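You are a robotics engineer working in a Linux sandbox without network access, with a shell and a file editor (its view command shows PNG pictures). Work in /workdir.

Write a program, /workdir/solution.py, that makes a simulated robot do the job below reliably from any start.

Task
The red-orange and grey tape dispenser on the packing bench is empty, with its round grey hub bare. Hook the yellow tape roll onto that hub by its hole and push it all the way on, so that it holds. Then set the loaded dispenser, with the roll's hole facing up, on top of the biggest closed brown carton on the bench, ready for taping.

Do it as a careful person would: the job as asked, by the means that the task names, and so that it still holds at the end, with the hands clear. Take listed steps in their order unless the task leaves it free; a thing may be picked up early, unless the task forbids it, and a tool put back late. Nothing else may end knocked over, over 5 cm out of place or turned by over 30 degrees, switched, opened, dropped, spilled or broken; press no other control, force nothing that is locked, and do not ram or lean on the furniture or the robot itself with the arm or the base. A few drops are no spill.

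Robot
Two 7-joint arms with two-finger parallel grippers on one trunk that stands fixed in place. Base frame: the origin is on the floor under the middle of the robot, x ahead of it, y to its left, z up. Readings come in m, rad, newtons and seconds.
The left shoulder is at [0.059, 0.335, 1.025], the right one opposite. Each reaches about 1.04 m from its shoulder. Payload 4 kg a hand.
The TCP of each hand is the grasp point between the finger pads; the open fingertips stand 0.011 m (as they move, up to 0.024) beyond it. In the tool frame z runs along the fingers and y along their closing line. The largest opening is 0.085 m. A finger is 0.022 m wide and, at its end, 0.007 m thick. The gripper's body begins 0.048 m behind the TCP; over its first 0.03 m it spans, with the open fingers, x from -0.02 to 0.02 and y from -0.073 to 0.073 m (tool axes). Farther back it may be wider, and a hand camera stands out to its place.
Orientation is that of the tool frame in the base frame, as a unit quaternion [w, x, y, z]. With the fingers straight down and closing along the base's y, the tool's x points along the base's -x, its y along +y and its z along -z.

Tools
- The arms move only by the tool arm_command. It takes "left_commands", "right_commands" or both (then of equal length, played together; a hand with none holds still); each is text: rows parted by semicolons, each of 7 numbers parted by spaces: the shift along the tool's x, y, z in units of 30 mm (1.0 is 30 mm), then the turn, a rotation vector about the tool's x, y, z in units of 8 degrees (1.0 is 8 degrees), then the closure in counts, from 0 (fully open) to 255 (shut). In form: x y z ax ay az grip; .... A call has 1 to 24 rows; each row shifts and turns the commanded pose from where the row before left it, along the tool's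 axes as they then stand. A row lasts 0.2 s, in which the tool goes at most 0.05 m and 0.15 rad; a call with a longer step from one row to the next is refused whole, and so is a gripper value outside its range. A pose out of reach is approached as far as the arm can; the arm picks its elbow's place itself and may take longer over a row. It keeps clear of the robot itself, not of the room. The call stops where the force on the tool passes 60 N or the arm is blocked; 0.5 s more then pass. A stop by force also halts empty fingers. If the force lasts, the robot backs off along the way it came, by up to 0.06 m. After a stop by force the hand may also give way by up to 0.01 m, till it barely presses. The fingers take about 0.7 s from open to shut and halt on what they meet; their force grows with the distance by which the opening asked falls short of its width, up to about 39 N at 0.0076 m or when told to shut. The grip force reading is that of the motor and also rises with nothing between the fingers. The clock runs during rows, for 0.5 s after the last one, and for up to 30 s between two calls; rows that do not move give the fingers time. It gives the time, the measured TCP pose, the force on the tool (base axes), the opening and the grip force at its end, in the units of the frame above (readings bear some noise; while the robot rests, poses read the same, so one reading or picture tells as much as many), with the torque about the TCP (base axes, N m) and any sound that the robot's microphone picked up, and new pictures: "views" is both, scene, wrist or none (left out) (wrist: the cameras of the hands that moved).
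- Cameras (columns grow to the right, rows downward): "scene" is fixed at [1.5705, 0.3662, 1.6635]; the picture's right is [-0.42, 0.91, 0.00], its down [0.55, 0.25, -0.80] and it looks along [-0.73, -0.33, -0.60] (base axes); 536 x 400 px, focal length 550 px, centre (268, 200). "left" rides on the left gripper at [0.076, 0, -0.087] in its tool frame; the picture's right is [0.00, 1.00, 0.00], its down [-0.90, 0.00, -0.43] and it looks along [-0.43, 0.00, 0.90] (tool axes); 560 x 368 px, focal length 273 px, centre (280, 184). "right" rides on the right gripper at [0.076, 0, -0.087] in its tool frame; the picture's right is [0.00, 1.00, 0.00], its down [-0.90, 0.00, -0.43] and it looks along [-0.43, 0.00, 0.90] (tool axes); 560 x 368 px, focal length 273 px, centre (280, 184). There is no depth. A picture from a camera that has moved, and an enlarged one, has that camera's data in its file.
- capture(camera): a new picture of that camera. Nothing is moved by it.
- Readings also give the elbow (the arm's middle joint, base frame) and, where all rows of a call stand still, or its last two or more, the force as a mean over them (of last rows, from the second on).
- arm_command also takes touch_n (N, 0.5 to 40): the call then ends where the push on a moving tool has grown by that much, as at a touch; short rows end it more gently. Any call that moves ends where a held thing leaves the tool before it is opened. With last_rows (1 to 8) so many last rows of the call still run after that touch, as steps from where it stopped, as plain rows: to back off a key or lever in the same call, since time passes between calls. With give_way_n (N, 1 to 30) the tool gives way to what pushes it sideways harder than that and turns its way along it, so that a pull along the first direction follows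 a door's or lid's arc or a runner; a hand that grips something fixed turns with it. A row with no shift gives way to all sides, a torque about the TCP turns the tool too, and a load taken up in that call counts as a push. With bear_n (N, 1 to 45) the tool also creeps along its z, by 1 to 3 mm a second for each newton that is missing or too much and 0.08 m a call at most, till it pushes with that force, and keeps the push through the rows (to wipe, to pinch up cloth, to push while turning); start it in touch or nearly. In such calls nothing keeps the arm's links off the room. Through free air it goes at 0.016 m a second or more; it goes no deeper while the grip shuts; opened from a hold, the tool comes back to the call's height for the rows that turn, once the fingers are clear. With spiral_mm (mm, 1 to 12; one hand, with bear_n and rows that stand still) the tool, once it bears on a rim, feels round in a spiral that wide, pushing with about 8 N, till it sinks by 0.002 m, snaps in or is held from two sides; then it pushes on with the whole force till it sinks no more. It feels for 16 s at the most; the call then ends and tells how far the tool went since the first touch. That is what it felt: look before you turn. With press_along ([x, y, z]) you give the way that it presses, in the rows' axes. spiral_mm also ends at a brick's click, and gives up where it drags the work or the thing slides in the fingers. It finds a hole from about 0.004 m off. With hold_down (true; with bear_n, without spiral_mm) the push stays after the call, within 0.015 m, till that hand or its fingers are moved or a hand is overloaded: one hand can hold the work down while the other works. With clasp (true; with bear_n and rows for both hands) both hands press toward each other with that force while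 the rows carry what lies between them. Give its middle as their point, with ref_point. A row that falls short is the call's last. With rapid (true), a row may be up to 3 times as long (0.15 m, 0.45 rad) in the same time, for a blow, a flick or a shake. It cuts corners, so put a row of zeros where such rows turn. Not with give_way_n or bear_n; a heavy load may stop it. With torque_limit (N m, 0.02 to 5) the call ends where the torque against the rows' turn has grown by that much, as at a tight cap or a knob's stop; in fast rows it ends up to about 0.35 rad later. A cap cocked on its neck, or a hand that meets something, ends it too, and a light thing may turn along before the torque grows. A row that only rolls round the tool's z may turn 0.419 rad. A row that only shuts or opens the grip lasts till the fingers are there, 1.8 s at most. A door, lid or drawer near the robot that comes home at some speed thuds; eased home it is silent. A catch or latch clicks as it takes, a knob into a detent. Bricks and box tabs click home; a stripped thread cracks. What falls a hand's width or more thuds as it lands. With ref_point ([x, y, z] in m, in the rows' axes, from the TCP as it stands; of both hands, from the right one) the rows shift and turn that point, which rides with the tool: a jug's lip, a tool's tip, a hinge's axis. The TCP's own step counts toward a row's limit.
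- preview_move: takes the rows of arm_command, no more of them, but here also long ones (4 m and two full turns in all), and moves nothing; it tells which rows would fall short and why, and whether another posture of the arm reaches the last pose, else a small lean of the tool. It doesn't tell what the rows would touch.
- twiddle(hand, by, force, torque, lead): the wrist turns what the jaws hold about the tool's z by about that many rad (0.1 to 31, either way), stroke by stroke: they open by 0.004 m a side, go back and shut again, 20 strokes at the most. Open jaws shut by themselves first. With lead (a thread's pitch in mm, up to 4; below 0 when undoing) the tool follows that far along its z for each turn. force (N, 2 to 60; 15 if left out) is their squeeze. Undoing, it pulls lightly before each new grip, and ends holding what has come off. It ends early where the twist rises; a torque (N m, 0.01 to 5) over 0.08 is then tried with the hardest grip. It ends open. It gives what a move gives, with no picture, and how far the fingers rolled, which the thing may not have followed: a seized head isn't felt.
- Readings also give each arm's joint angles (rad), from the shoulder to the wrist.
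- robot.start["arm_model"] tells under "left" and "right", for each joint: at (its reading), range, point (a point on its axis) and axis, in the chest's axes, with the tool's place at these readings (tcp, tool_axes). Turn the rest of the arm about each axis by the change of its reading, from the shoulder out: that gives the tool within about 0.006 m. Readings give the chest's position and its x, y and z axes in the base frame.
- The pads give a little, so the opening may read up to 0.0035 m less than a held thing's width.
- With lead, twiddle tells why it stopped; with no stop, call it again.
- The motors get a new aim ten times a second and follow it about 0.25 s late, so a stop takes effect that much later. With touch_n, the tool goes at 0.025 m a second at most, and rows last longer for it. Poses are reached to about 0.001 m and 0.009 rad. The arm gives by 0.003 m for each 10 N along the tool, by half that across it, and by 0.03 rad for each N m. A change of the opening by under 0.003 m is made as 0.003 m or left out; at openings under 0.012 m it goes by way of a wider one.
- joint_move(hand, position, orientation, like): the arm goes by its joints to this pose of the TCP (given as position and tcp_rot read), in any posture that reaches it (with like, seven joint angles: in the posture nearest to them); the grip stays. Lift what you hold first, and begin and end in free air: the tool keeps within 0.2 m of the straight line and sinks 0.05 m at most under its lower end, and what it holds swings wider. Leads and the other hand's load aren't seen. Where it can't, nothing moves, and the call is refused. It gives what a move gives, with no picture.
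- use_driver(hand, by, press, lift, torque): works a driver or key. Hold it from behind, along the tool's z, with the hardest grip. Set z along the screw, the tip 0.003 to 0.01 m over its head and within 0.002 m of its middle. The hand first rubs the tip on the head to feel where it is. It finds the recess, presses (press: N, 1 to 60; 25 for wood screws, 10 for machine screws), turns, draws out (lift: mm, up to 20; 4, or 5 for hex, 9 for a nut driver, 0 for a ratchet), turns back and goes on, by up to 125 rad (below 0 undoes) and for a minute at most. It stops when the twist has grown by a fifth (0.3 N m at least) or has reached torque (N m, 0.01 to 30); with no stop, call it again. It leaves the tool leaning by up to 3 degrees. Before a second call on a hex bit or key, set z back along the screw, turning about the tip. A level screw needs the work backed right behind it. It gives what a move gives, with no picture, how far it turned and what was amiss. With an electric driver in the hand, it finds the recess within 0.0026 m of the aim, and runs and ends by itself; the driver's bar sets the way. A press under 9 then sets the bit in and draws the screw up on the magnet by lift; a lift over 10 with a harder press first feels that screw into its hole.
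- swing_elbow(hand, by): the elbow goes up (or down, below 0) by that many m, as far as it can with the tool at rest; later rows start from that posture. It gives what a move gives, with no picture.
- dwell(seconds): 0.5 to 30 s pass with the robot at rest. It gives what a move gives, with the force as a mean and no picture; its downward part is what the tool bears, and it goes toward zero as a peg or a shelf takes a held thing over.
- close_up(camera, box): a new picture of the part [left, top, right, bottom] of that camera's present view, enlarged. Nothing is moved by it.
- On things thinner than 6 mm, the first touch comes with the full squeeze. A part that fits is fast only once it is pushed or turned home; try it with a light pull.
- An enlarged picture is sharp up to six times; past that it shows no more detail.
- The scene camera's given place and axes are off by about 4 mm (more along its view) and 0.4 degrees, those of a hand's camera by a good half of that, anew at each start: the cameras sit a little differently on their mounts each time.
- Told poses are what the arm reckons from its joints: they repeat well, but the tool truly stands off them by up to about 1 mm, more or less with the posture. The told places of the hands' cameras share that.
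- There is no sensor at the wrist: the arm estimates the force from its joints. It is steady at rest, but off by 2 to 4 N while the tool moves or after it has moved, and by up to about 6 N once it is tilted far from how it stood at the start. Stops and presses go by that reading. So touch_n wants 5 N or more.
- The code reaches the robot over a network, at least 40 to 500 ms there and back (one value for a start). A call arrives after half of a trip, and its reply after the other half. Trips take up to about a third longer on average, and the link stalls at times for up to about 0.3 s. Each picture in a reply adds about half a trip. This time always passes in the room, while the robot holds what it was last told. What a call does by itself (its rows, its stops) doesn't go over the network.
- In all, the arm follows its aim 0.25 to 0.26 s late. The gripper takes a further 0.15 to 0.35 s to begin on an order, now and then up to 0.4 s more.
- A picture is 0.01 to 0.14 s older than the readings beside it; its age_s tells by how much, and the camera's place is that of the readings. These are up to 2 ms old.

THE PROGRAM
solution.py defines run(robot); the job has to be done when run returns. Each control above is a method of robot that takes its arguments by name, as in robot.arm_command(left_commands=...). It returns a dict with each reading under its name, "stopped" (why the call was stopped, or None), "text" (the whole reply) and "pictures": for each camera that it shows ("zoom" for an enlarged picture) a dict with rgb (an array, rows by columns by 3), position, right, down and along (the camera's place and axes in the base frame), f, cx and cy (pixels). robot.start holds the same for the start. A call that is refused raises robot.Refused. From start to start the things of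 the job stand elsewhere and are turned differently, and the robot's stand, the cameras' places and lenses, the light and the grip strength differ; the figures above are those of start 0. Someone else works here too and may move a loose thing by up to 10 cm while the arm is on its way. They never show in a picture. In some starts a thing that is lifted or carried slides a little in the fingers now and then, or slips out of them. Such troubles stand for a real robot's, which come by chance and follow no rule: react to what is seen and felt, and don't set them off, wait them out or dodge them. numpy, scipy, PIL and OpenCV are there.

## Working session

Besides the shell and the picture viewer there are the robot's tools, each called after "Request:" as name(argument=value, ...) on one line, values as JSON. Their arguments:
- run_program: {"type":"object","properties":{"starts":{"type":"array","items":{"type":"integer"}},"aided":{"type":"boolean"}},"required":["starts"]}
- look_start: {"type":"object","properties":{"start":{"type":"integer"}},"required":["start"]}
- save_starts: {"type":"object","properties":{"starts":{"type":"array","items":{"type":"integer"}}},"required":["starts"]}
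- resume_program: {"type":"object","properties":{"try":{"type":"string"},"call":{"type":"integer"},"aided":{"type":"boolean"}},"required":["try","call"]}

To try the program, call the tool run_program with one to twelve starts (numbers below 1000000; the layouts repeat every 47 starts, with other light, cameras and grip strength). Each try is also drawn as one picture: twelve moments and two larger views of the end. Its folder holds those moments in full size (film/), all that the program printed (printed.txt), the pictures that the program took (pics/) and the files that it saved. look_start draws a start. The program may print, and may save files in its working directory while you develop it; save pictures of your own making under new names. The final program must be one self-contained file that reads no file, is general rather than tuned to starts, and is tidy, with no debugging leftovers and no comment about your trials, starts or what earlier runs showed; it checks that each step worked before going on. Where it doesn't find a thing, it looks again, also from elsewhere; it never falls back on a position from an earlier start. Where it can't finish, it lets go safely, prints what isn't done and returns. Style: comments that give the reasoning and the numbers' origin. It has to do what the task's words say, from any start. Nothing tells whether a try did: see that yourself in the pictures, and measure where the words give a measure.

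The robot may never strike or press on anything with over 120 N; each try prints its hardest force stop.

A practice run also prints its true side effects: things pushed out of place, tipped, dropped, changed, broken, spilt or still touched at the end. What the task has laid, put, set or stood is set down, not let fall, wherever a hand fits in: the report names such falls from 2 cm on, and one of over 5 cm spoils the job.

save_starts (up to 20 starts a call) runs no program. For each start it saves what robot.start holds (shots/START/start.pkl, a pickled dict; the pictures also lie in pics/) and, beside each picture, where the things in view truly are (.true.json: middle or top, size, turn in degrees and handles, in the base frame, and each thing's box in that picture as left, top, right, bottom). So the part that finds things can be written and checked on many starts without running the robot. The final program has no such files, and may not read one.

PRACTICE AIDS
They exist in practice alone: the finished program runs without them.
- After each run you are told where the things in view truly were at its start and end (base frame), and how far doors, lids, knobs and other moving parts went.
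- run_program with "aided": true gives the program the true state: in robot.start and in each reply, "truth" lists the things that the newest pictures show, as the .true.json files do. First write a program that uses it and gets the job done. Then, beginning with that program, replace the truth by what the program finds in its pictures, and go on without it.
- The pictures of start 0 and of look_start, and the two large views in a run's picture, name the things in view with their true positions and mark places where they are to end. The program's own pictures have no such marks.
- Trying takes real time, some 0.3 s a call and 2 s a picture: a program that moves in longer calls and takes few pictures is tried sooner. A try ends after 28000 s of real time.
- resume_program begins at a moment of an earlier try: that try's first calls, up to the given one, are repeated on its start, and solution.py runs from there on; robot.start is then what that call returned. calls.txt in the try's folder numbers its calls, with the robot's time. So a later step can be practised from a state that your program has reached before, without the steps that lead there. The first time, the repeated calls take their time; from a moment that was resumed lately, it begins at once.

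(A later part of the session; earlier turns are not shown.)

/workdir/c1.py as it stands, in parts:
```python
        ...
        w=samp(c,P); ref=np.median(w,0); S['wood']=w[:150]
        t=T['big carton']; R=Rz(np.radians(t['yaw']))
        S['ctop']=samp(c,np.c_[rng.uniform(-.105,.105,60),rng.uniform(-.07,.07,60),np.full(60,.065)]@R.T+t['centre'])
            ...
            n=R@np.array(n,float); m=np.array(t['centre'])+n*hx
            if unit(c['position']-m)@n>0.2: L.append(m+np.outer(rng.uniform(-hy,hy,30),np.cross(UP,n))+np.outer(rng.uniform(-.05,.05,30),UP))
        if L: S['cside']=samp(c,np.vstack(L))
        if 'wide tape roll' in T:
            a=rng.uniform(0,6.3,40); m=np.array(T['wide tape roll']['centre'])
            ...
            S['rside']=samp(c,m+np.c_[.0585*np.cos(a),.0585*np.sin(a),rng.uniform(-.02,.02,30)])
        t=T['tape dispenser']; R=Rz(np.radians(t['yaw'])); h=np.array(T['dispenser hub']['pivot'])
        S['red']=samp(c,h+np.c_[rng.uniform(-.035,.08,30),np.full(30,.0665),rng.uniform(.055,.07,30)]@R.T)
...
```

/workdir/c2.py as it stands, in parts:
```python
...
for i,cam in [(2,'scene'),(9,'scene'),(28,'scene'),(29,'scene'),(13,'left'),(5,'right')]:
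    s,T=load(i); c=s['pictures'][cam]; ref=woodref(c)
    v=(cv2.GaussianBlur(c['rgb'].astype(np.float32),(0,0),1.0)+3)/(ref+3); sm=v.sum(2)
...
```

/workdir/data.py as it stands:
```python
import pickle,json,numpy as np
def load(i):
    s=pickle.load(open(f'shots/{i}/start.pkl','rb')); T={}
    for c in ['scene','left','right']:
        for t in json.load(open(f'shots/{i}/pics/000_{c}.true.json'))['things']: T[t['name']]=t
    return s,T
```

View /workdir/v/a.png

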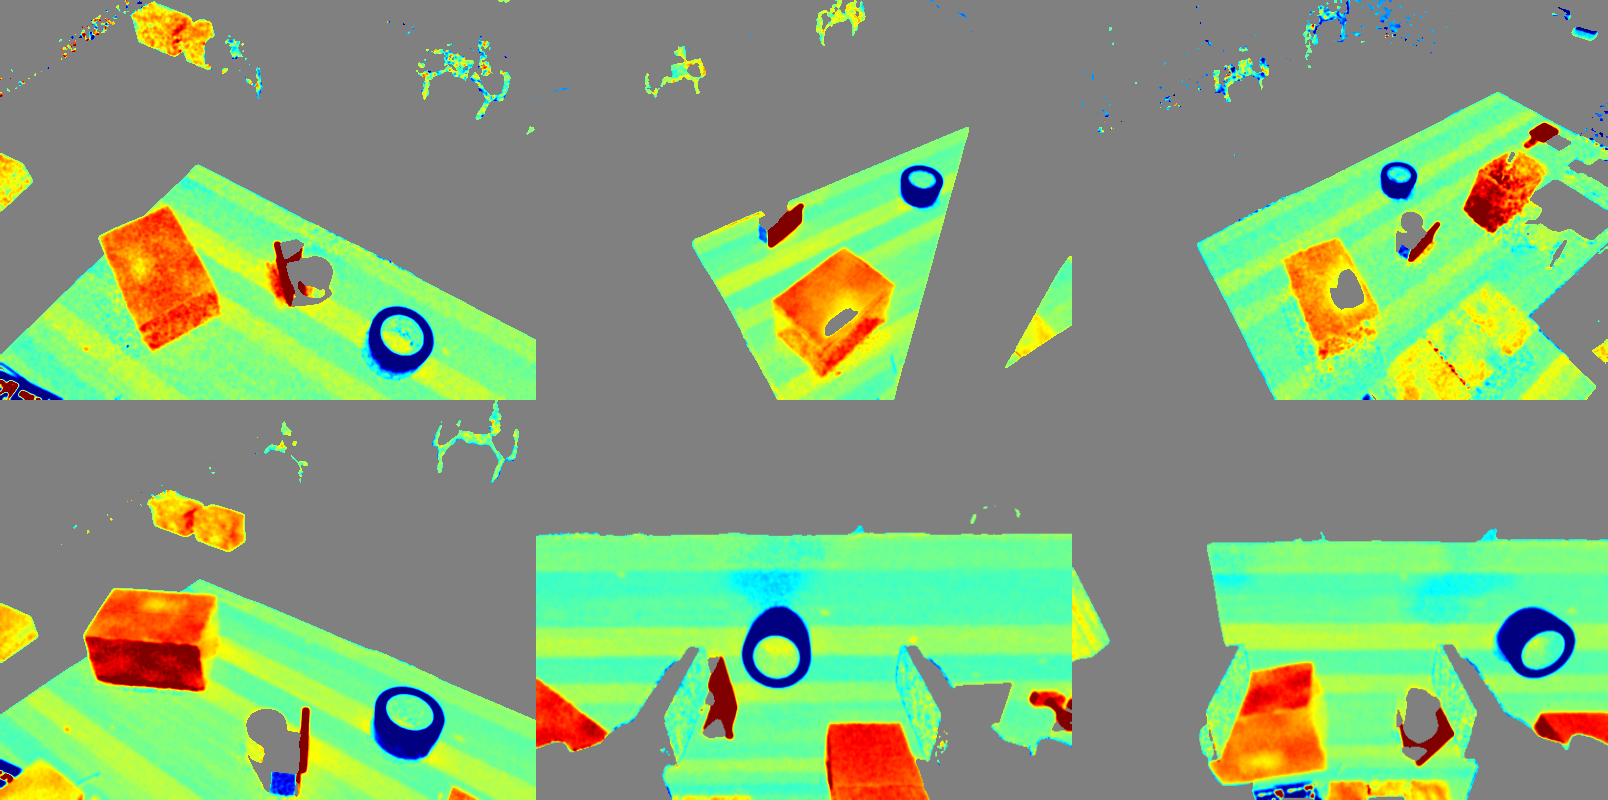

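```bash
mkdir -p /workdir/src; cd /workdir; cat > src/a_geom.py <<'E'
"""Load the tape dispenser with the yellow roll and set it on the big carton.

The dispenser lies on its side with the hub pointing up. The roll is wider than the jaws, so it
is taken by its wall, threaded onto the hub and pushed home with two fingertips until it snaps.
The loaded dispenser is then carried with one finger inside the hollow hub and one outside the
roll. Every thing is located by fitting its outline to the pictures, and again just before it is
touched, because someone else may have moved it.

Lengths are in metres, angles in radians, forces in newtons. A pose is a 4 x 4 matrix.
"""
import cv2
import numpy as np
from scipy.spatial.transform import Rotation

# ---- The things ----------------------------------------------------------------------------
# Sizes are triangulated from close pictures. Each thing's frame lies in the middle of its foot
# (the dispenser's on the hub's axis), with z up.
BENCH = 0.71                                  # height of the bench top
CARTON = np.array([0.23, 0.16, 0.13])         # the other closed cartons are much smaller
ROLL_OUTER, ROLL_CORE, ROLL_HOLE = 0.0585, 0.0422, 0.038   # radii: tape, card core, hole
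ROLL_HEIGHT = 0.06
HUB_OUTER, HUB_INNER, HUB_TOP = 0.0345, 0.031, 0.066
HUB_SPOKES = 0.044                            # the hub is hollow down to this height
SEAT = 0.0025                                 # height of a roll's underside when fully on
WALL = ((-0.040, 0.0625, 0.0), (0.086, 0.071, 0.070))      # the red wall: two opposite corners
CHEEK = ((0.060, 0.005, 0.0), (0.088, 0.0625, 0.068))      # the grey block with the roller
PIN = ((0.033, 0.064, 0.070), (0.038, 0.069, 0.079))       # stands on the red wall
LOADED_MIDDLE = np.array([0.012, 0.010, 0.0])              # middle of the loaded dispenser

UP = np.array([0.0, 0.0, 1.0])
DEG = np.pi / 180


# ---- Geometry ------------------------------------------------------------------------------
def unit(v):
    return v / np.linalg.norm(v, axis=-1, keepdims=True)


def turn(vector):
    return Rotation.from_rotvec(vector).as_matrix()


def pose(position, rotation=np.eye(3)):
    matrix = np.eye(4)
    matrix[:3, :3], matrix[:3, 3] = rotation, position
    return matrix


def flat_pose(x, y, z, yaw=0.0):
    return pose([x, y, z], turn(UP * yaw))


def at(frame, points):
    """Points given in a frame, in that frame's parent."""
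    return np.asarray(points, float) @ frame[:3, :3].T + frame[:3, 3]


def shifted(frame, by):
    return pose(by) @ frame


def raised(frame, by):
    return shifted(frame, UP * by)


def yaw_of(frame):
    return np.arctan2(frame[1, 0], frame[0, 0])


def tilt_of(frame):
    return np.arccos(np.clip(frame[2, 2], -1, 1))


def apart(a, b):
    """Horizontal distance between two poses."""
    return np.linalg.norm(a[:2, 3] - b[:2, 3])


def circle(radius, z, count):
    angle = (np.arange(count) + 0.5) * 2 * np.pi / count
    return np.c_[radius * np.cos(angle), radius * np.sin(angle), np.full(count, z)]


class Box:
    def __init__(self, frame, low, high):
        self.frame, self.inverse = frame, np.linalg.inv(frame)
        self.middle, self.half = np.add(low, high) / 2, np.abs(np.subtract(high, low)) / 2

    def distance(self, points):
        """Distance of each point from the box; 0 inside."""
        beyond = np.abs(at(self.inverse, points) - self.middle) - self.half
        return np.linalg.norm(np.maximum(beyond, 0), axis=-1)


class Tube:
    def __init__(self, frame, inner, outer, height):
        self.inverse, self.inner, self.outer = np.linalg.inv(frame), inner, outer
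        self.height = height

    def distance(self, points):
        local = at(self.inverse, points)
        radius, z = np.hypot(local[..., 0], local[..., 1]), local[..., 2]
        return np.hypot(np.maximum(0, np.maximum(self.inner - radius, radius - self.outer)),
                        np.maximum(0, np.maximum(-z, z - self.height)))


def roll_solids(frame):
    return [Tube(frame, ROLL_HOLE, ROLL_OUTER, ROLL_HEIGHT)]


def frame_solids(frame):
    """The dispenser without its hub."""
    return [Box(frame, *WALL), Box(frame, *CHEEK), Box(frame, *PIN)]


def bare_solids(frame):
    return frame_solids(frame) + [Tube(frame, HUB_INNER, HUB_OUTER, HUB_TOP)]


def loaded_solids(frame):
    return bare_solids(frame) + roll_solids(frame @ pose(UP * SEAT))


def carton_solids(frame):
    return [Box(frame, CARTON * [-0.5, -0.5, 0], CARTON * [0.5, 0.5, 1])]


# ---- The hand ------------------------------------------------------------------------------
OPEN = 0.085
FINGER_HALF_WIDTH = 0.011
CAMERA = np.array([0.076, 0.0, -0.087])       # the hand camera's place in the tool frame


def tip_beyond(opening):
    """How far the fingertips stand beyond the TCP: 11 mm open, 24 mm shut, on 57 mm links."""
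    return np.sqrt(0.057 ** 2 - (opening / 2 - 0.0052) ** 2) - 0.0315


def tip_below(opening, lean):
    """How far the lowest corner of a leaning fingertip lies under the TCP."""
    return tip_beyond(opening) * np.cos(lean) + FINGER_HALF_WIDTH * np.sin(lean)


def hand_boxes(opening):
    """The gripper as boxes in the tool frame: for each side pad, finger and links."""
    tip, pad = tip_beyond(opening), opening / 2
    boxes = []
    for side in (-1, 1):
        boxes += [((-0.011, side * pad, tip - 0.02), (0.011, side * (pad + 0.008), tip)),
                  ((-0.012, side * pad, tip - 0.04), (0.012, side * (pad + 0.015), tip - 0.02)),
                  ((-0.016, side * (pad - 0.004), -0.048), (0.016, side * (pad + 0.032), tip - 0.04)),
                  ((-0.02, 0, -0.10), (0.02, side * 0.073, -0.048))]
    return boxes


def hand_points(opening):
    """Points all over the gripper, its camera and the wrist behind it, in the tool frame."""
    boxes = hand_boxes(opening) + [(CAMERA - 0.027, CAMERA + 0.027)]
    points = [np.stack(np.meshgrid(*np.linspace(low, high, 4).T), -1).reshape(-1, 3)
              for low, high in boxes]
    return np.vstack(points + [circle(0.047, -z, 16) for z in np.arange(0.10, 0.36, 0.02)])


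def tool_rotation(heading, lean):
    """Fingers leaning from straight down toward the heading; closing line level; camera on top."""
    return turn(UP * heading) @ turn([0, -lean, 0]) @ np.diag([1.0, -1.0, -1.0])


def ahead(heading):
    return np.array([np.cos(heading), np.sin(heading), 0.0])


def leftward(heading):
    return ahead(heading + np.pi / 2)


E
cat > src/b_vision.py <<'E'
# ---- Pictures ------------------------------------------------------------------------------
# The part of the bench that the arms can work on, searched in cells of 4 mm.
CELL = 0.004
GRID = np.stack(np.meshgrid(np.arange(0.44, 1.20, CELL), np.arange(-0.56, 0.70, CELL),
                            indexing="ij"), -1)


def project(picture, points):
    """Column and row of points in a picture; far outside it for points behind the camera."""
    offset = np.asarray(points) - picture["position"]
    depth = np.maximum(offset @ picture["along"], 1e-3)
    across = np.stack([offset @ picture["right"], offset @ picture["down"]], -1)
    return across * (picture["f"] / depth)[..., None] + [picture["cx"], picture["cy"]]


def sample(image, pixels):
    """Values at a two-dimensional array of pixel places; 0 outside the image."""
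    pixels = np.clip(pixels - 0.5, -9, 9999).astype(np.float32)   # pixel 0 spans 0 to 1
    return cv2.remap(image, pixels, None, cv2.INTER_LINEAR, borderValue=0)


def on_plane(z):
    return np.dstack([GRID, np.full(GRID.shape[:2], z)])


def wood_colour(picture):
    """The colour of the lit bench top in a wide picture: that camera's white balance."""
    rgb = sample(picture["rgb"], project(picture, on_plane(BENCH))).reshape(-1, 3).astype(float)
    red, green, blue = rgb.T
    rgb = rgb[(blue > 0.3 * red) & (blue < 0.7 * red) & (green > 0.7 * red)]
    if len(rgb) < 500:
        return None
    return np.median(rgb[rgb[:, 0] >= np.percentile(rgb[:, 0], 40)], axis=0)


class View:
    """A picture with maps (0 to 1) of the things' colours, and what hides a part of it."""

    def __init__(self, picture, wood, hidden_by=()):
        self.picture, self.hidden_by = picture, list(hidden_by)
        self.eye = np.asarray(picture["position"], float)
        self.rgb = cv2.GaussianBlur(picture["rgb"].astype(np.float32), (0, 0), 0.8)
        relative = (self.rgb + 3) / (wood + 3).astype(np.float32)
        total = relative.sum(axis=2)
        blue = relative[..., 2] / total
        # Wood, lit or shaded, has hue 0 +- 0.01; the carton 0.03, the red wall over 0.1 and the
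        # tape -0.1. The term 0.29 takes out the wood's own change from pale to dark grain.
        hue = (relative[..., 0] - relative[..., 1]) / total + 0.29 * (blue - 1 / 3)
        lit = np.clip((total - 0.25) / 0.2, 0, 1)              # colour is noise in the dark

        def ramp(value, low, high):
            return np.clip((value - low) / (high - low), 0, 1)

        coloured = ramp(blue, 0.48, 0.42)
        self.maps = {"yellow": ramp(hue, -0.025, -0.075) * lit * coloured,
                     "red": ramp(hue, 0.07, 0.17),
                     "brown": ramp(hue, 0.008, 0.022) * ramp(hue, 0.15, 0.10) * coloured,
                     "grey": ramp(blue, 0.42, 0.52),
                     "light": np.log(total)}
        self.maps["wood"] = ramp(np.abs(hue), 0.025, 0.015) * ramp(blue, 0.45, 0.41) * lit

    def pixels(self, points):
        return project(self.picture, points)

    def sees(self, points, solids=()):
        """Which points lie in the picture with nothing on the line of sight."""
        rows, columns = self.rgb.shape[:2]
        pixels = self.pixels(points)
        seen = np.all((pixels > 3) & (pixels < [columns - 3, rows - 3]), axis=-1)
        sight = self.eye - points
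        steps = np.arange(0.002, 0.2, 0.003)                   # finer than the thinnest wall
        line = points[:, None] + unit(sight)[:, None] * steps[:, None]
        before_camera = steps < np.linalg.norm(sight, axis=1)[:, None]
        for solid in list(solids) + self.hidden_by:
            seen &= ~np.any((solid.distance(line) == 0) & before_camera, axis=1)
        return seen

    def from_above(self, colour, z):
        """A colour map as it lies on the level plane at height z."""
        return sample(self.maps[colour], self.pixels(on_plane(z)))


# ---- Outlines ------------------------------------------------------------------------------
# An outline is a list of (colour, points, tangents, inward) in the thing's frame, as seen from an
# eye in that frame: the colour's map rises across the edge in the inward direction.
def ring_edge(colour, radius, z, inward, count, keep=None):
    points = circle(radius, z, count)
    radial = unit(points * [1, 1, 0])
    chosen = np.ones(count, bool) if keep is None else keep(points, radial)
    return colour, points[chosen], np.cross(UP, radial)[chosen], -inward * radial[chosen]


def box_edges(colour, low, high, eye, spacing):
    """The silhouette of a box: the edges between a face that is seen and one that is not."""
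    corners, edges = np.array([low, high], float), []
    facing = [(eye < corners[0]), (eye > corners[1])]
    for along in range(3):
        a, b = (along + 1) % 3, (along + 2) % 3
        for i, j in np.ndindex(2, 2):
            if facing[i][a] != facing[j][b]:
                length = corners[1, along] - corners[0, along]
                count = max(int(length / spacing), 1)
                points = np.zeros((count, 3))
                points[:, along] = corners[0, along] + (np.arange(count) + 0.5) * length / count
                points[:, a], points[:, b] = corners[i, a], corners[j, b]
                edges.append((colour, points, np.tile(np.eye(3)[along], (count, 1)),
                              unit(corners.mean(axis=0) - points)))
    return edges


def roll_outline(eye, foot=0.0):
    top = foot + ROLL_HEIGHT

    def side_seen(points, radial):
        return np.sum((eye - points) * radial, axis=1) > 0

    edges = [ring_edge("yellow", ROLL_OUTER, top, 1, 72, lambda *a: ~side_seen(*a)),
             ring_edge("yellow", ROLL_OUTER, foot + 0.001, 1, 72, side_seen),
             ring_edge("yellow", ROLL_CORE, top, -1, 60),
             ring_edge("light", ROLL_HOLE, top, -1, 60)]
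    return edges


def held_roll_outline(eye):
    """Adds the hole's lower rim, which fixes the tilt and is what has to meet the hub."""
    return roll_outline(eye) + [ring_edge("any", ROLL_HOLE, 0.0, 1, 72)]


def bare_outline(eye):
    return box_edges("red", *WALL, eye, 0.004) + [ring_edge("light", HUB_INNER, HUB_TOP, -1, 48),
                                                  ring_edge("any", HUB_OUTER, HUB_TOP, 1, 48)]


def loaded_outline(eye):
    return box_edges("red", *WALL, eye, 0.004) + roll_outline(eye, SEAT)[:3]


def carton_outline(eye):
    return box_edges("brown", CARTON * [-0.5, -0.5, 0], CARTON * [0.5, 0.5, 1], eye, 0.006)


# ---- Fitting an outline to a picture -------------------------------------------------------
SLIDING, LEVEL, FREE = [0, 1, 5], [0, 1, 2, 5], [0, 1, 2, 3, 4, 5]   # of x, y, z and three turns


def nudged(frame, step):
    """A pose after a small shift and a small turn about its own origin, both in base axes."""
    return pose(frame[:3, 3] + step[:3], turn(step[3:]) @ frame[:3, :3])


def find_edges(view, frame, outline, solids, window):
    """For each visible outline point: the point, its normal and how far off the edge lies (px)."""
    edges = [e for e in outline(at(np.linalg.inv(frame), view.eye)) if len(e[1])]
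    colours = np.concatenate([[e[0]] * len(e[1]) for e in edges])
    points, tangents, inward = (np.vstack([e[k] for e in edges]) for k in (1, 2, 3))
    seen = view.sees(at(frame, points), solids(frame))
    colours, points, tangents, inward = colours[seen], points[seen], tangents[seen], inward[seen]
    if len(points) < 12:
        return None
    pixels = view.pixels(at(frame, points))
    along = unit(view.pixels(at(frame, points + 1e-3 * tangents)) - pixels)
    normals = along[:, ::-1] * [1, -1]
    toward = view.pixels(at(frame, points + 1e-3 * inward)) - pixels
    normals *= np.sign(np.sum(toward * normals, axis=1))[:, None]

    # The picture's gradient says where an edge lies; the step in colour, whether it is ours.
    offsets = np.arange(-window - 2, window + 2.01, 0.5)
    line = pixels[:, None] + offsets[:, None] * normals[:, None]
    rgb = sample(view.rgb, line)
    strength = np.linalg.norm(rgb[:, 5:-3] - rgb[:, 3:-5], axis=2)
    for colour in set(colours) - {"any"}:
        rows = colours == colour
        value = sample(view.maps[colour], line[rows])
        step = (value[:, 8:] - value[:, :-8]) / (0.2 if colour == "light" else 0.5)
        strength[rows] *= np.clip(step, 0, 1) ** 2
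    offsets = offsets[4:-4]
    best = np.argmax(np.sqrt(strength) * (1 - 0.5 * (offsets / window) ** 2), axis=1)
    rows, best = np.arange(len(best)), np.clip(best, 1, len(offsets) - 2)
    near = strength[rows[:, None], best[:, None] + [-1, 0, 1]]
    curve = np.minimum(near[:, 0] - 2 * near[:, 1] + near[:, 2], -1e-6)
    off = offsets[best] + np.clip(0.25 * (near[:, 0] - near[:, 2]) / curve, -0.5, 0.5)
    return points, normals, np.where(near[:, 1] > 2.5, off, np.nan)   # 2.5 levels: over the grain


def fit(view, frame, outline, solids, freedom, within):
    """Moves a pose, at first up to `within` off, till its outline lies on the picture's edges.

    Returns the pose and the share of the visible outline that lies on an edge.
    """
    scale = view.picture["f"] / np.linalg.norm(at(frame, UP * 0.05) - view.eye)   # px per metre
    first = max(within * scale, 4.0)
    size = np.array([1, 1, 1, 15, 15, 15])[freedom] * 1e-3     # steps that move the rim by 1 mm
    for window in np.geomspace(first, 3.0, 7):
        found = find_edges(view, frame, outline, solids, window)
        if found is None:
            return frame, 0.0
        points, normals, off = found
        use = np.isfinite(off)
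        pixels = view.pixels(at(frame, points[use]))
        slopes = np.stack([np.sum((view.pixels(at(nudged(frame, np.eye(6)[k] * s), points[use]))
                                   - pixels) * normals[use], axis=1)
                           for k, s in zip(freedom, size)], axis=1)
        step = np.zeros(len(freedom))
        for spread in np.geomspace(window, max(window / 5, 0.7), 6):
            weight = (1 + ((off[use] - slopes @ step) / spread) ** 2) ** -2   # ignores stray edges
            weighted = slopes.T * weight
            step = np.linalg.solve(weighted @ slopes + 0.05 * np.eye(len(step)), weighted @ off[use])
        change = np.zeros(6)
        change[freedom] = step * size
        frame = nudged(frame, change)
    found = find_edges(view, frame, outline, solids, 4.0)
    if found is None:
        return frame, 0.0
    return frame, float(np.mean(np.abs(np.nan_to_num(found[2], nan=9)) < max(1.5, 0.0012 * scale)))


# ---- Searching a picture -------------------------------------------------------------------
def patch(low, high):
    """Points that fill a level rectangle."""
    axes = [np.arange(a + CELL / 2, b, CELL) for a, b in zip(low, high)]
    return np.stack(np.meshgrid(*axes), -1).reshape(-1, 2)


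def annulus(inner, outer):
    points = patch((-outer, -outer), (outer, outer))
    radius = np.linalg.norm(points, axis=1)
    return points[(radius >= inner) & (radius <= outer)]


def search(view, parts, yaws, level, count=3):
    """The poses on a level at which most of a thing's parts show their colours, best first.

    A part is (colour, height, points in the thing's frame, weight).
    """
    reach = int(max(np.linalg.norm(part[2], axis=1).max() for part in parts) / CELL) + 2
    maps = [view.from_above(colour, level + height) for colour, height, _, _ in parts]
    scores = np.zeros((len(yaws),) + GRID.shape[:2], np.float32)
    for score, yaw in zip(scores, yaws):
        for image, (_, _, points, weight) in zip(maps, parts):
            cells = np.rint(points @ turn(UP * yaw)[:2, :2].T / CELL).astype(int) + reach
            kernel = np.zeros((2 * reach + 1,) * 2, np.float32)
            np.add.at(kernel, tuple(cells.T), weight / len(points))
            score += cv2.filter2D(image, -1, kernel, borderType=cv2.BORDER_CONSTANT)
    best, poses = scores.max(axis=0), []
    while len(poses) < count and best.max() > 0.45:
        cell = np.unravel_index(best.argmax(), best.shape)
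        poses.append(flat_pose(*GRID[cell], level, yaws[scores[:, cell[0], cell[1]].argmax()]))
        best[np.linalg.norm(GRID - GRID[cell], axis=2) < 0.06] = 0
    return poses


class Thing:
    """What is needed to find a thing: its colours for the search, its outline for the fit."""

    def __init__(self, name, parts, yaws, outline, solids):
        self.name, self.parts, self.yaws = name, parts, yaws
        self.outline, self.solids = outline, solids

    def fit(self, view, guess, freedom=SLIDING, within=0.008):
        return fit(view, guess, self.outline, self.solids, freedom, within)

    def find(self, view, level=BENCH):
        fits = [self.fit(view, guess, within=0.015)
                for guess in search(view, self.parts, self.yaws, level)]
        return max(fits, key=lambda found: found[1], default=(None, 0.0))


WALL_PATCH = patch(WALL[0][:2], WALL[1][:2])
TAPE_PATCH = annulus(ROLL_CORE + 0.002, ROLL_OUTER - 0.002)
CARTON_PATCH = patch(-CARTON[:2] / 2, CARTON[:2] / 2)
ALL_ROUND = np.arange(0, 360, 8) * DEG
ROLL = Thing("roll", [("yellow", ROLL_HEIGHT, TAPE_PATCH, 1.0),
                      ("yellow", ROLL_HEIGHT, annulus(0, ROLL_HOLE), -1.0)],
             [0.0], roll_outline, roll_solids)
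HELD_ROLL = Thing("roll", ROLL.parts, ROLL.yaws, held_roll_outline, roll_solids)
BARE = Thing("dispenser", [("red", 0.068, WALL_PATCH, 0.45), ("red", 0.04, WALL_PATCH, 0.15),
                           ("grey", HUB_TOP, annulus(0, HUB_OUTER), 0.4),
                           ("grey", 0.068, patch((0.062, 0.025), (0.082, 0.06)), 0.1),
                           ("wood", 0.068, WALL_PATCH, -0.4),
                           ("grey", 0.068, WALL_PATCH, -0.4)],
             ALL_ROUND, bare_outline, bare_solids)
LOADED = Thing("loaded dispenser", [("red", 0.068, WALL_PATCH, 0.4),
                                    ("yellow", SEAT + ROLL_HEIGHT, TAPE_PATCH, 0.5),
                                    ("grey", HUB_TOP, annulus(0, HUB_OUTER), 0.2),
                                    ("yellow", HUB_TOP, annulus(0, HUB_OUTER), -0.5)],
               ALL_ROUND, loaded_outline, loaded_solids)
BIG_CARTON = Thing("big carton", [("brown", CARTON[2], CARTON_PATCH, 0.5),
                                  ("brown", 0.0, CARTON_PATCH, 0.5),
                                  ("wood", CARTON[2], CARTON_PATCH, -0.5)],
                   ALL_ROUND[ALL_ROUND < np.pi], carton_outline, carton_solids)


E
cat > vt.py <<'E'
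import pickle,time,sys,json
exec(open('src/a_geom.py').read()+open('src/b_vision.py').read())
from data import load
def qmat(q): return Rotation.from_quat([q[1],q[2],q[3],q[0]]).as_matrix()
def mkview(o,cam,wood,extra=()):
    hid=list(extra)
    if cam!='scene':
        T=pose(o[cam+'_position'],qmat(o[cam+'_tcp_rot'])); hid+=[Box(T,*b) for b in hand_boxes(o[cam+'_width'])]
    return View(o['pictures'][cam],wood,hid)
def draw(im,view,frame,thing,k=1,col=None):
    f=find_edges(view,frame,thing.outline,thing.solids,4.0)
    if f is None: return
    for p,o in zip(view.pixels(at(frame,f[0])),f[2]):
        cv2.circle(im,(int(p[0]*k),int(p[1]*k)),1,col or ((0,255,0) if abs(o)<1.5 else (255,0,255)),-1)
def wrap(a,m=360): return (a+m/2)%m-m/2
E
cat > t1.py <<'E'
exec(open('vt.py').read())
cam=sys.argv[1]
for i in range(50):
    s,T=load(i); w=wood_colour(s['pictures'][cam]); t0=time.time(); v=mkview(s,cam,w); out=f'{i:2d}'
    for th,n,m in [(ROLL,'wide tape roll',0),(BARE,'dispenser hub',360),(BIG_CARTON,'big carton',180)]:
        F,q=th.find(v)
        if F is None: out+=' |        none       '; continue
        e=(F[:2,3]-T[n]['centre'][:2])*1000 if n in T else F[:2,3]*1000
        y=wrap(yaw_of(F)/DEG-T['tape dispenser' if m==360 else n]['yaw'],m) if m else 0
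        out+=f' | {e[0]:4.0f} {e[1]:4.0f} {y:4.0f} q{q:.2f}'
    F,q=LOADED.find(v)
    print(out,f'| {q:.2f} {time.time()-t0:.1f}s')
E
python3 t1.py scene
```

```text
 0 |    8   -5    0 q0.71 |    6   -4   -0 q0.77 |   12   -2    0 q0.68 | 0.35 3.4s
 1 |   -5    2    0 q0.62 |   -6    2    1 q0.78 |   -6    4    1 q0.66 | 0.35 3.6s
 2 |  673  286    0 q0.72 |    2   10   -1 q0.61 |    1    7    1 q0.69 | 0.40 5.2s
 3 |  730  231    0 q0.73 |    7    1    1 q0.58 |  246  731   57 q0.33 | 0.37 3.2s
 4 |  717  271    0 q0.81 |   -2  -12   -0 q0.81 |   -4  -15   -1 q0.91 | 0.45 4.5s
 5 |   -3  -13    0 q0.62 |   -1  -18    1 q0.85 |   -1  -22   -0 q0.84 | 0.33 4.1s
 6 |  673  228    0 q0.84 |    4   -8    1 q0.72 |    8   -8    0 q0.70 | 0.51 3.6s
 7 |  677  276    0 q0.68 |    5   -1   -4 q0.86 |   43   27   89 q0.54 | 0.41 3.5s
 8 |   -2   -6    0 q0.81 |   -6    0   -2 q0.82 |   -3   -6   -1 q0.86 | 0.41 3.3s
 9 |  722  295    0 q0.87 |   -7   13    0 q0.83 |   -0    9    1 q0.85 | 0.48 3.5s
10 |   13    1    0 q0.66 |   11    4   -0 q0.58 |   16    7    1 q0.54 | 0.41 4.1s
11 |  718  323    0 q0.70 |   -4   -3   -3 q0.87 |   -2   -5   -2 q0.66 | 0.38 3.4s
12 |    9    1    0 q0.64 |    6    1   -0 q0.70 |    3    3    2 q0.67 | 0.30 3.5s
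13 |    5   13    0 q0.92 |    4   11   -0 q0.64 |    6   19   -0 q0.50 | 0.25 3.3s
14 |   -3  -12    0 q0.76 |   -4   -4    8 q0.59 |   -7    2    2 q0.55 | 0.31 3.4s
15 |    5    0    0 q0.81 |    4    1   -1 q0.78 |    2    3   -0 q0.45 | 0.47 4.1s
16 |  723  276    0 q0.66 |   -1   -2   -3 q0.85 |    0    2    1 q0.64 | 0.39 3.0s
17 |  716  277    0 q0.84 |   -6   -6   -0 q0.79 |   -4   -4    1 q0.63 | 0.25 3.6s
18 |   -7   -0    0 q0.68 |   -7    0   -1 q0.83 |   -7   -1   -0 q0.86 | 0.39 3.8s
19 |    2    1    0 q0.62 |   -2    3   -1 q0.72 |   -0    6    2 q0.55 | 0.39 3.5s
20 |    3   -5    0 q0.83 |    0   -0   -0 q0.86 |    4   -6   -1 q0.58 | 0.55 3.6s
21 |  676  295    0 q0.76 |    5   17   -2 q0.79 |    7   26    2 q0.56 | 0.43 3.5s
22 |    4    1    0 q0.64 |    3    3   -2 q0.77 |    1    3   -1 q0.50 | 0.46 3.9s
23 |  667  274    0 q0.80 |   -4   -8    1 q0.65 |   -4   -5    2 q0.72 | 0.40 4.2s
24 |    5    0    0 q0.85 |    1    3   -1 q0.64 |    5    2   -1 q0.52 | 0.49 4.1s
25 |  728  322    0 q0.68 |    5   -3    1 q0.62 |   10    1    2 q0.42 | 0.33 4.0s
26 |  767  277    0 q0.78 |   -5   -6   -3 q0.78 |    1   -4    0 q0.72 | 0.40 4.0s
27 |  711  282    0 q0.89 |   -9    3   -0 q0.77 |   -6   -1   -0 q0.68 | 0.34 4.2s
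28 |  712  286    0 q0.80 |   -9    7    1 q0.70 |   -4    4   -1 q0.68 | 0.51 4.1s
29 |  718  234    0 q0.77 |   -4    2    0 q0.78 |   -4    8    1 q0.68 | 0.42 3.4s
30 |    4   -0    0 q0.82 |    6   -3    0 q0.74 |    6   -3    1 q0.81 | 0.32 3.6s
31 |    1    3    0 q0.81 |   -0    2   -0 q0.76 |    4    4    0 q0.59 | 0.30 3.8s
32 |  723  329    0 q0.62 |    0    1   -0 q0.63 |    1    1   -0 q0.64 | 0.39 4.0s
33 |   -0   -7    0 q0.71 |   -2   -5    1 q0.79 |    0   -1    1 q0.58 | 0.44 4.5s
34 |  775  282    0 q0.86 |    2    2   -1 q0.71 |    1   -0    0 q0.60 | 0.35 4.7s
35 |    6    4    0 q0.69 |    6    1    0 q0.80 |    9    4   -1 q0.87 | 0.35 4.7s
36 |   -6    8    0 q0.67 |   -8   11   -1 q0.76 |   -8   13    2 q0.59 | 0.44 4.8s
37 |  714  326    0 q0.72 |   -7   -6   -1 q0.80 |   -5   -6   -0 q0.86 | 0.44 4.8s
38 |  -10    8    0 q0.75 |   -9    8    1 q0.70 |   -4    4    0 q0.76 | 0.48 4.5s
39 |    6   -2    0 q0.72 |    4   -1   -2 q0.79 |    5   -0   -0 q0.72 | 0.36 4.3s
40 |  668  228    0 q0.67 |   -5   -4   -0 q0.82 |   -3   -4   -1 q0.74 | 0.37 4.4s
41 |   -5   -3    0 q0.82 |   -5   -6   -0 q0.70 |   -7   -6   -2 q0.78 | 0.48 4.3s
42 |    0   -4    0 q0.90 |    0   -6   -0 q0.67 |   -2   -6    2 q0.86 | 0.56 4.2s
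43 |  727  282    0 q0.76 |    5    2   -1 q0.79 |    7   -0    0 q0.53 | 0.55 4.6s
44 |  720  280    0 q0.83 |    0   -2   -1 q0.80 |   -0   -2    1 q0.70 | 0.65 4.5s
45 |  720  225    0 q0.73 |   -4   -7   -0 q0.76 |   -3  -10   -1 q0.82 | 0.41 4.3s
46 |   -7   -5    0 q0.64 |   -9   -2   -1 q0.65 |   -9   -4    0 q0.55 | 0.38 5.1s
47 |    0   -0    0 q0.73 |   -0    0    0 q0.68 |   -0   -0    1 q0.64 | 0.39 4.9s
48 |  717  280    0 q0.76 |   -3    0   -3 q0.82 |   -3   -2   -2 q0.66 | 0.52 4.7s
49 |  667  282    0 q0.69 |   -5    3   -0 q0.80 |   -5    2    1 q0.54 | 0.42 4.7s
```

```bash
cd /workdir; ls; ls src runs; cat src/a_geom.py
```

```text
c1.py
c2.py
data.py
e1.py
e2.py
e3.py
e4.py
lib0.py
m1.py
mont.py
pics
runs
sheet.py
shots
solution.py
src
start0
t1.py
v
vt.py
runs:
004_start2
005_start13
006_start0
007_start0
008_start0
009_start0
010_start0

src:
a_geom.py
b_vision.py
"""Load the tape dispenser with the yellow roll and set it on the big carton.

The dispenser lies on its side with the hub pointing up. The roll is wider than the jaws, so it
is taken by its wall, threaded onto the hub and pushed home with two fingertips until it snaps.
The loaded dispenser is then carried with one finger inside the hollow hub and one outside the
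roll. Every thing is located by fitting its outline to the pictures, and again just before it is
touched, because someone else may have moved it.

Lengths are in metres, angles in radians, forces in newtons. A pose is a 4 x 4 matrix.
"""
import cv2
import numpy as np
from scipy.spatial.transform import Rotation

# ---- The things ----------------------------------------------------------------------------
# Sizes are triangulated from close pictures. Each thing's frame lies in the middle of its foot
# (the dispenser's on the hub's axis), with z up.
BENCH = 0.71                                  # height of the bench top
CARTON = np.array([0.23, 0.16, 0.13])         # the other closed cartons are much smaller
ROLL_OUTER, ROLL_CORE, ROLL_HOLE = 0.0585, 0.0422, 0.038   # radii: tape, card core, hole
ROLL_HEIGHT = 0.06
HUB_OUTER, HUB_INNER, HUB_TOP = 0.0345, 0.031, 0.066
HUB_SPOKES = 0.044                            # the hub is hollow down to this height
SEAT = 0.0025                                 # height of a roll's underside when fully on
WALL = ((-0.040, 0.0625, 0.0), (0.086, 0.071, 0.070))      # the red wall: two opposite corners
CHEEK = ((0.060, 0.005, 0.0), (0.088, 0.0625, 0.068))      # the grey block with the roller
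PIN = ((0.033, 0.064, 0.070), (0.038, 0.069, 0.079))       # stands on the red wall
LOADED_MIDDLE = np.array([0.012, 0.010, 0.0])              # middle of the loaded dispenser

UP = np.array([0.0, 0.0, 1.0])
DEG = np.pi / 180


# ---- Geometry ------------------------------------------------------------------------------
def unit(v):
    return v / np.linalg.norm(v, axis=-1, keepdims=True)


def turn(vector):
    return Rotation.from_rotvec(vector).as_matrix()


def pose(position, rotation=np.eye(3)):
    matrix = np.eye(4)
    matrix[:3, :3], matrix[:3, 3] = rotation, position
    return matrix


def flat_pose(x, y, z, yaw=0.0):
    return pose([x, y, z], turn(UP * yaw))


def at(frame, points):
    """Points given in a frame, in that frame's parent."""
    return np.asarray(points, float) @ frame[:3, :3].T + frame[:3, 3]


def shifted(frame, by):
    return pose(by) @ frame


def raised(frame, by):
    return shifted(frame, UP * by)


def yaw_of(frame):
    return np.arctan2(frame[1, 0], frame[0, 0])


def tilt_of(frame):
    return np.arccos(np.clip(frame[2, 2], -1, 1))


def apart(a, b):
    """Horizontal distance between two poses."""
    return np.linalg.norm(a[:2, 3] - b[:2, 3])


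def circle(radius, z, count):
    angle = (np.arange(count) + 0.5) * 2 * np.pi / count
    return np.c_[radius * np.cos(angle), radius * np.sin(angle), np.full(count, z)]


class Box:
    def __init__(self, frame, low, high):
        self.frame, self.inverse = frame, np.linalg.inv(frame)
        self.middle, self.half = np.add(low, high) / 2, np.abs(np.subtract(high, low)) / 2

    def distance(self, points):
        """Distance of each point from the box; 0 inside."""
        beyond = np.abs(at(self.inverse, points) - self.middle) - self.half
        return np.linalg.norm(np.maximum(beyond, 0), axis=-1)


class Tube:
    def __init__(self, frame, inner, outer, height):
        self.inverse, self.inner, self.outer = np.linalg.inv(frame), inner, outer
        self.height = height

    def distance(self, points):
        local = at(self.inverse, points)
        radius, z = np.hypot(local[..., 0], local[..., 1]), local[..., 2]
        return np.hypot(np.maximum(0, np.maximum(self.inner - radius, radius - self.outer)),
                        np.maximum(0, np.maximum(-z, z - self.height)))


def roll_solids(frame):
    return [Tube(frame, ROLL_HOLE, ROLL_OUTER, ROLL_HEIGHT)]


def frame_solids(frame):
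    """The dispenser without its hub."""
    return [Box(frame, *WALL), Box(frame, *CHEEK), Box(frame, *PIN)]


def bare_solids(frame):
    return frame_solids(frame) + [Tube(frame, HUB_INNER, HUB_OUTER, HUB_TOP)]


def loaded_solids(frame):
    return bare_solids(frame) + roll_solids(frame @ pose(UP * SEAT))


def carton_solids(frame):
    return [Box(frame, CARTON * [-0.5, -0.5, 0], CARTON * [0.5, 0.5, 1])]


# ---- The hand ------------------------------------------------------------------------------
OPEN = 0.085
FINGER_HALF_WIDTH = 0.011
CAMERA = np.array([0.076, 0.0, -0.087])       # the hand camera's place in the tool frame


def tip_beyond(opening):
    """How far the fingertips stand beyond the TCP: 11 mm open, 24 mm shut, on 57 mm links."""
    return np.sqrt(0.057 ** 2 - (opening / 2 - 0.0052) ** 2) - 0.0315


def tip_below(opening, lean):
    """How far the lowest corner of a leaning fingertip lies under the TCP."""
    return tip_beyond(opening) * np.cos(lean) + FINGER_HALF_WIDTH * np.sin(lean)


def hand_boxes(opening):
    """The gripper as boxes in the tool frame: for each side pad, finger and links."""
    tip, pad = tip_beyond(opening), opening / 2
    boxes = []
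    for side in (-1, 1):
        boxes += [((-0.011, side * pad, tip - 0.02), (0.011, side * (pad + 0.008), tip)),
                  ((-0.012, side * pad, tip - 0.04), (0.012, side * (pad + 0.015), tip - 0.02)),
                  ((-0.016, side * (pad - 0.004), -0.048), (0.016, side * (pad + 0.032), tip - 0.04)),
                  ((-0.02, 0, -0.10), (0.02, side * 0.073, -0.048))]
    return boxes


def hand_points(opening):
    """Points all over the gripper, its camera and the wrist behind it, in the tool frame."""
    boxes = hand_boxes(opening) + [(CAMERA - 0.027, CAMERA + 0.027)]
    points = [np.stack(np.meshgrid(*np.linspace(low, high, 4).T), -1).reshape(-1, 3)
              for low, high in boxes]
    return np.vstack(points + [circle(0.047, -z, 16) for z in np.arange(0.10, 0.36, 0.02)])


def tool_rotation(heading, lean):
    """Fingers leaning from straight down toward the heading; closing line level; camera on top."""
    return turn(UP * heading) @ turn([0, -lean, 0]) @ np.diag([1.0, -1.0, -1.0])


def ahead(heading):
    return np.array([np.cos(heading), np.sin(heading), 0.0])


def leftward(heading):
    return ahead(heading + np.pi / 2)
```

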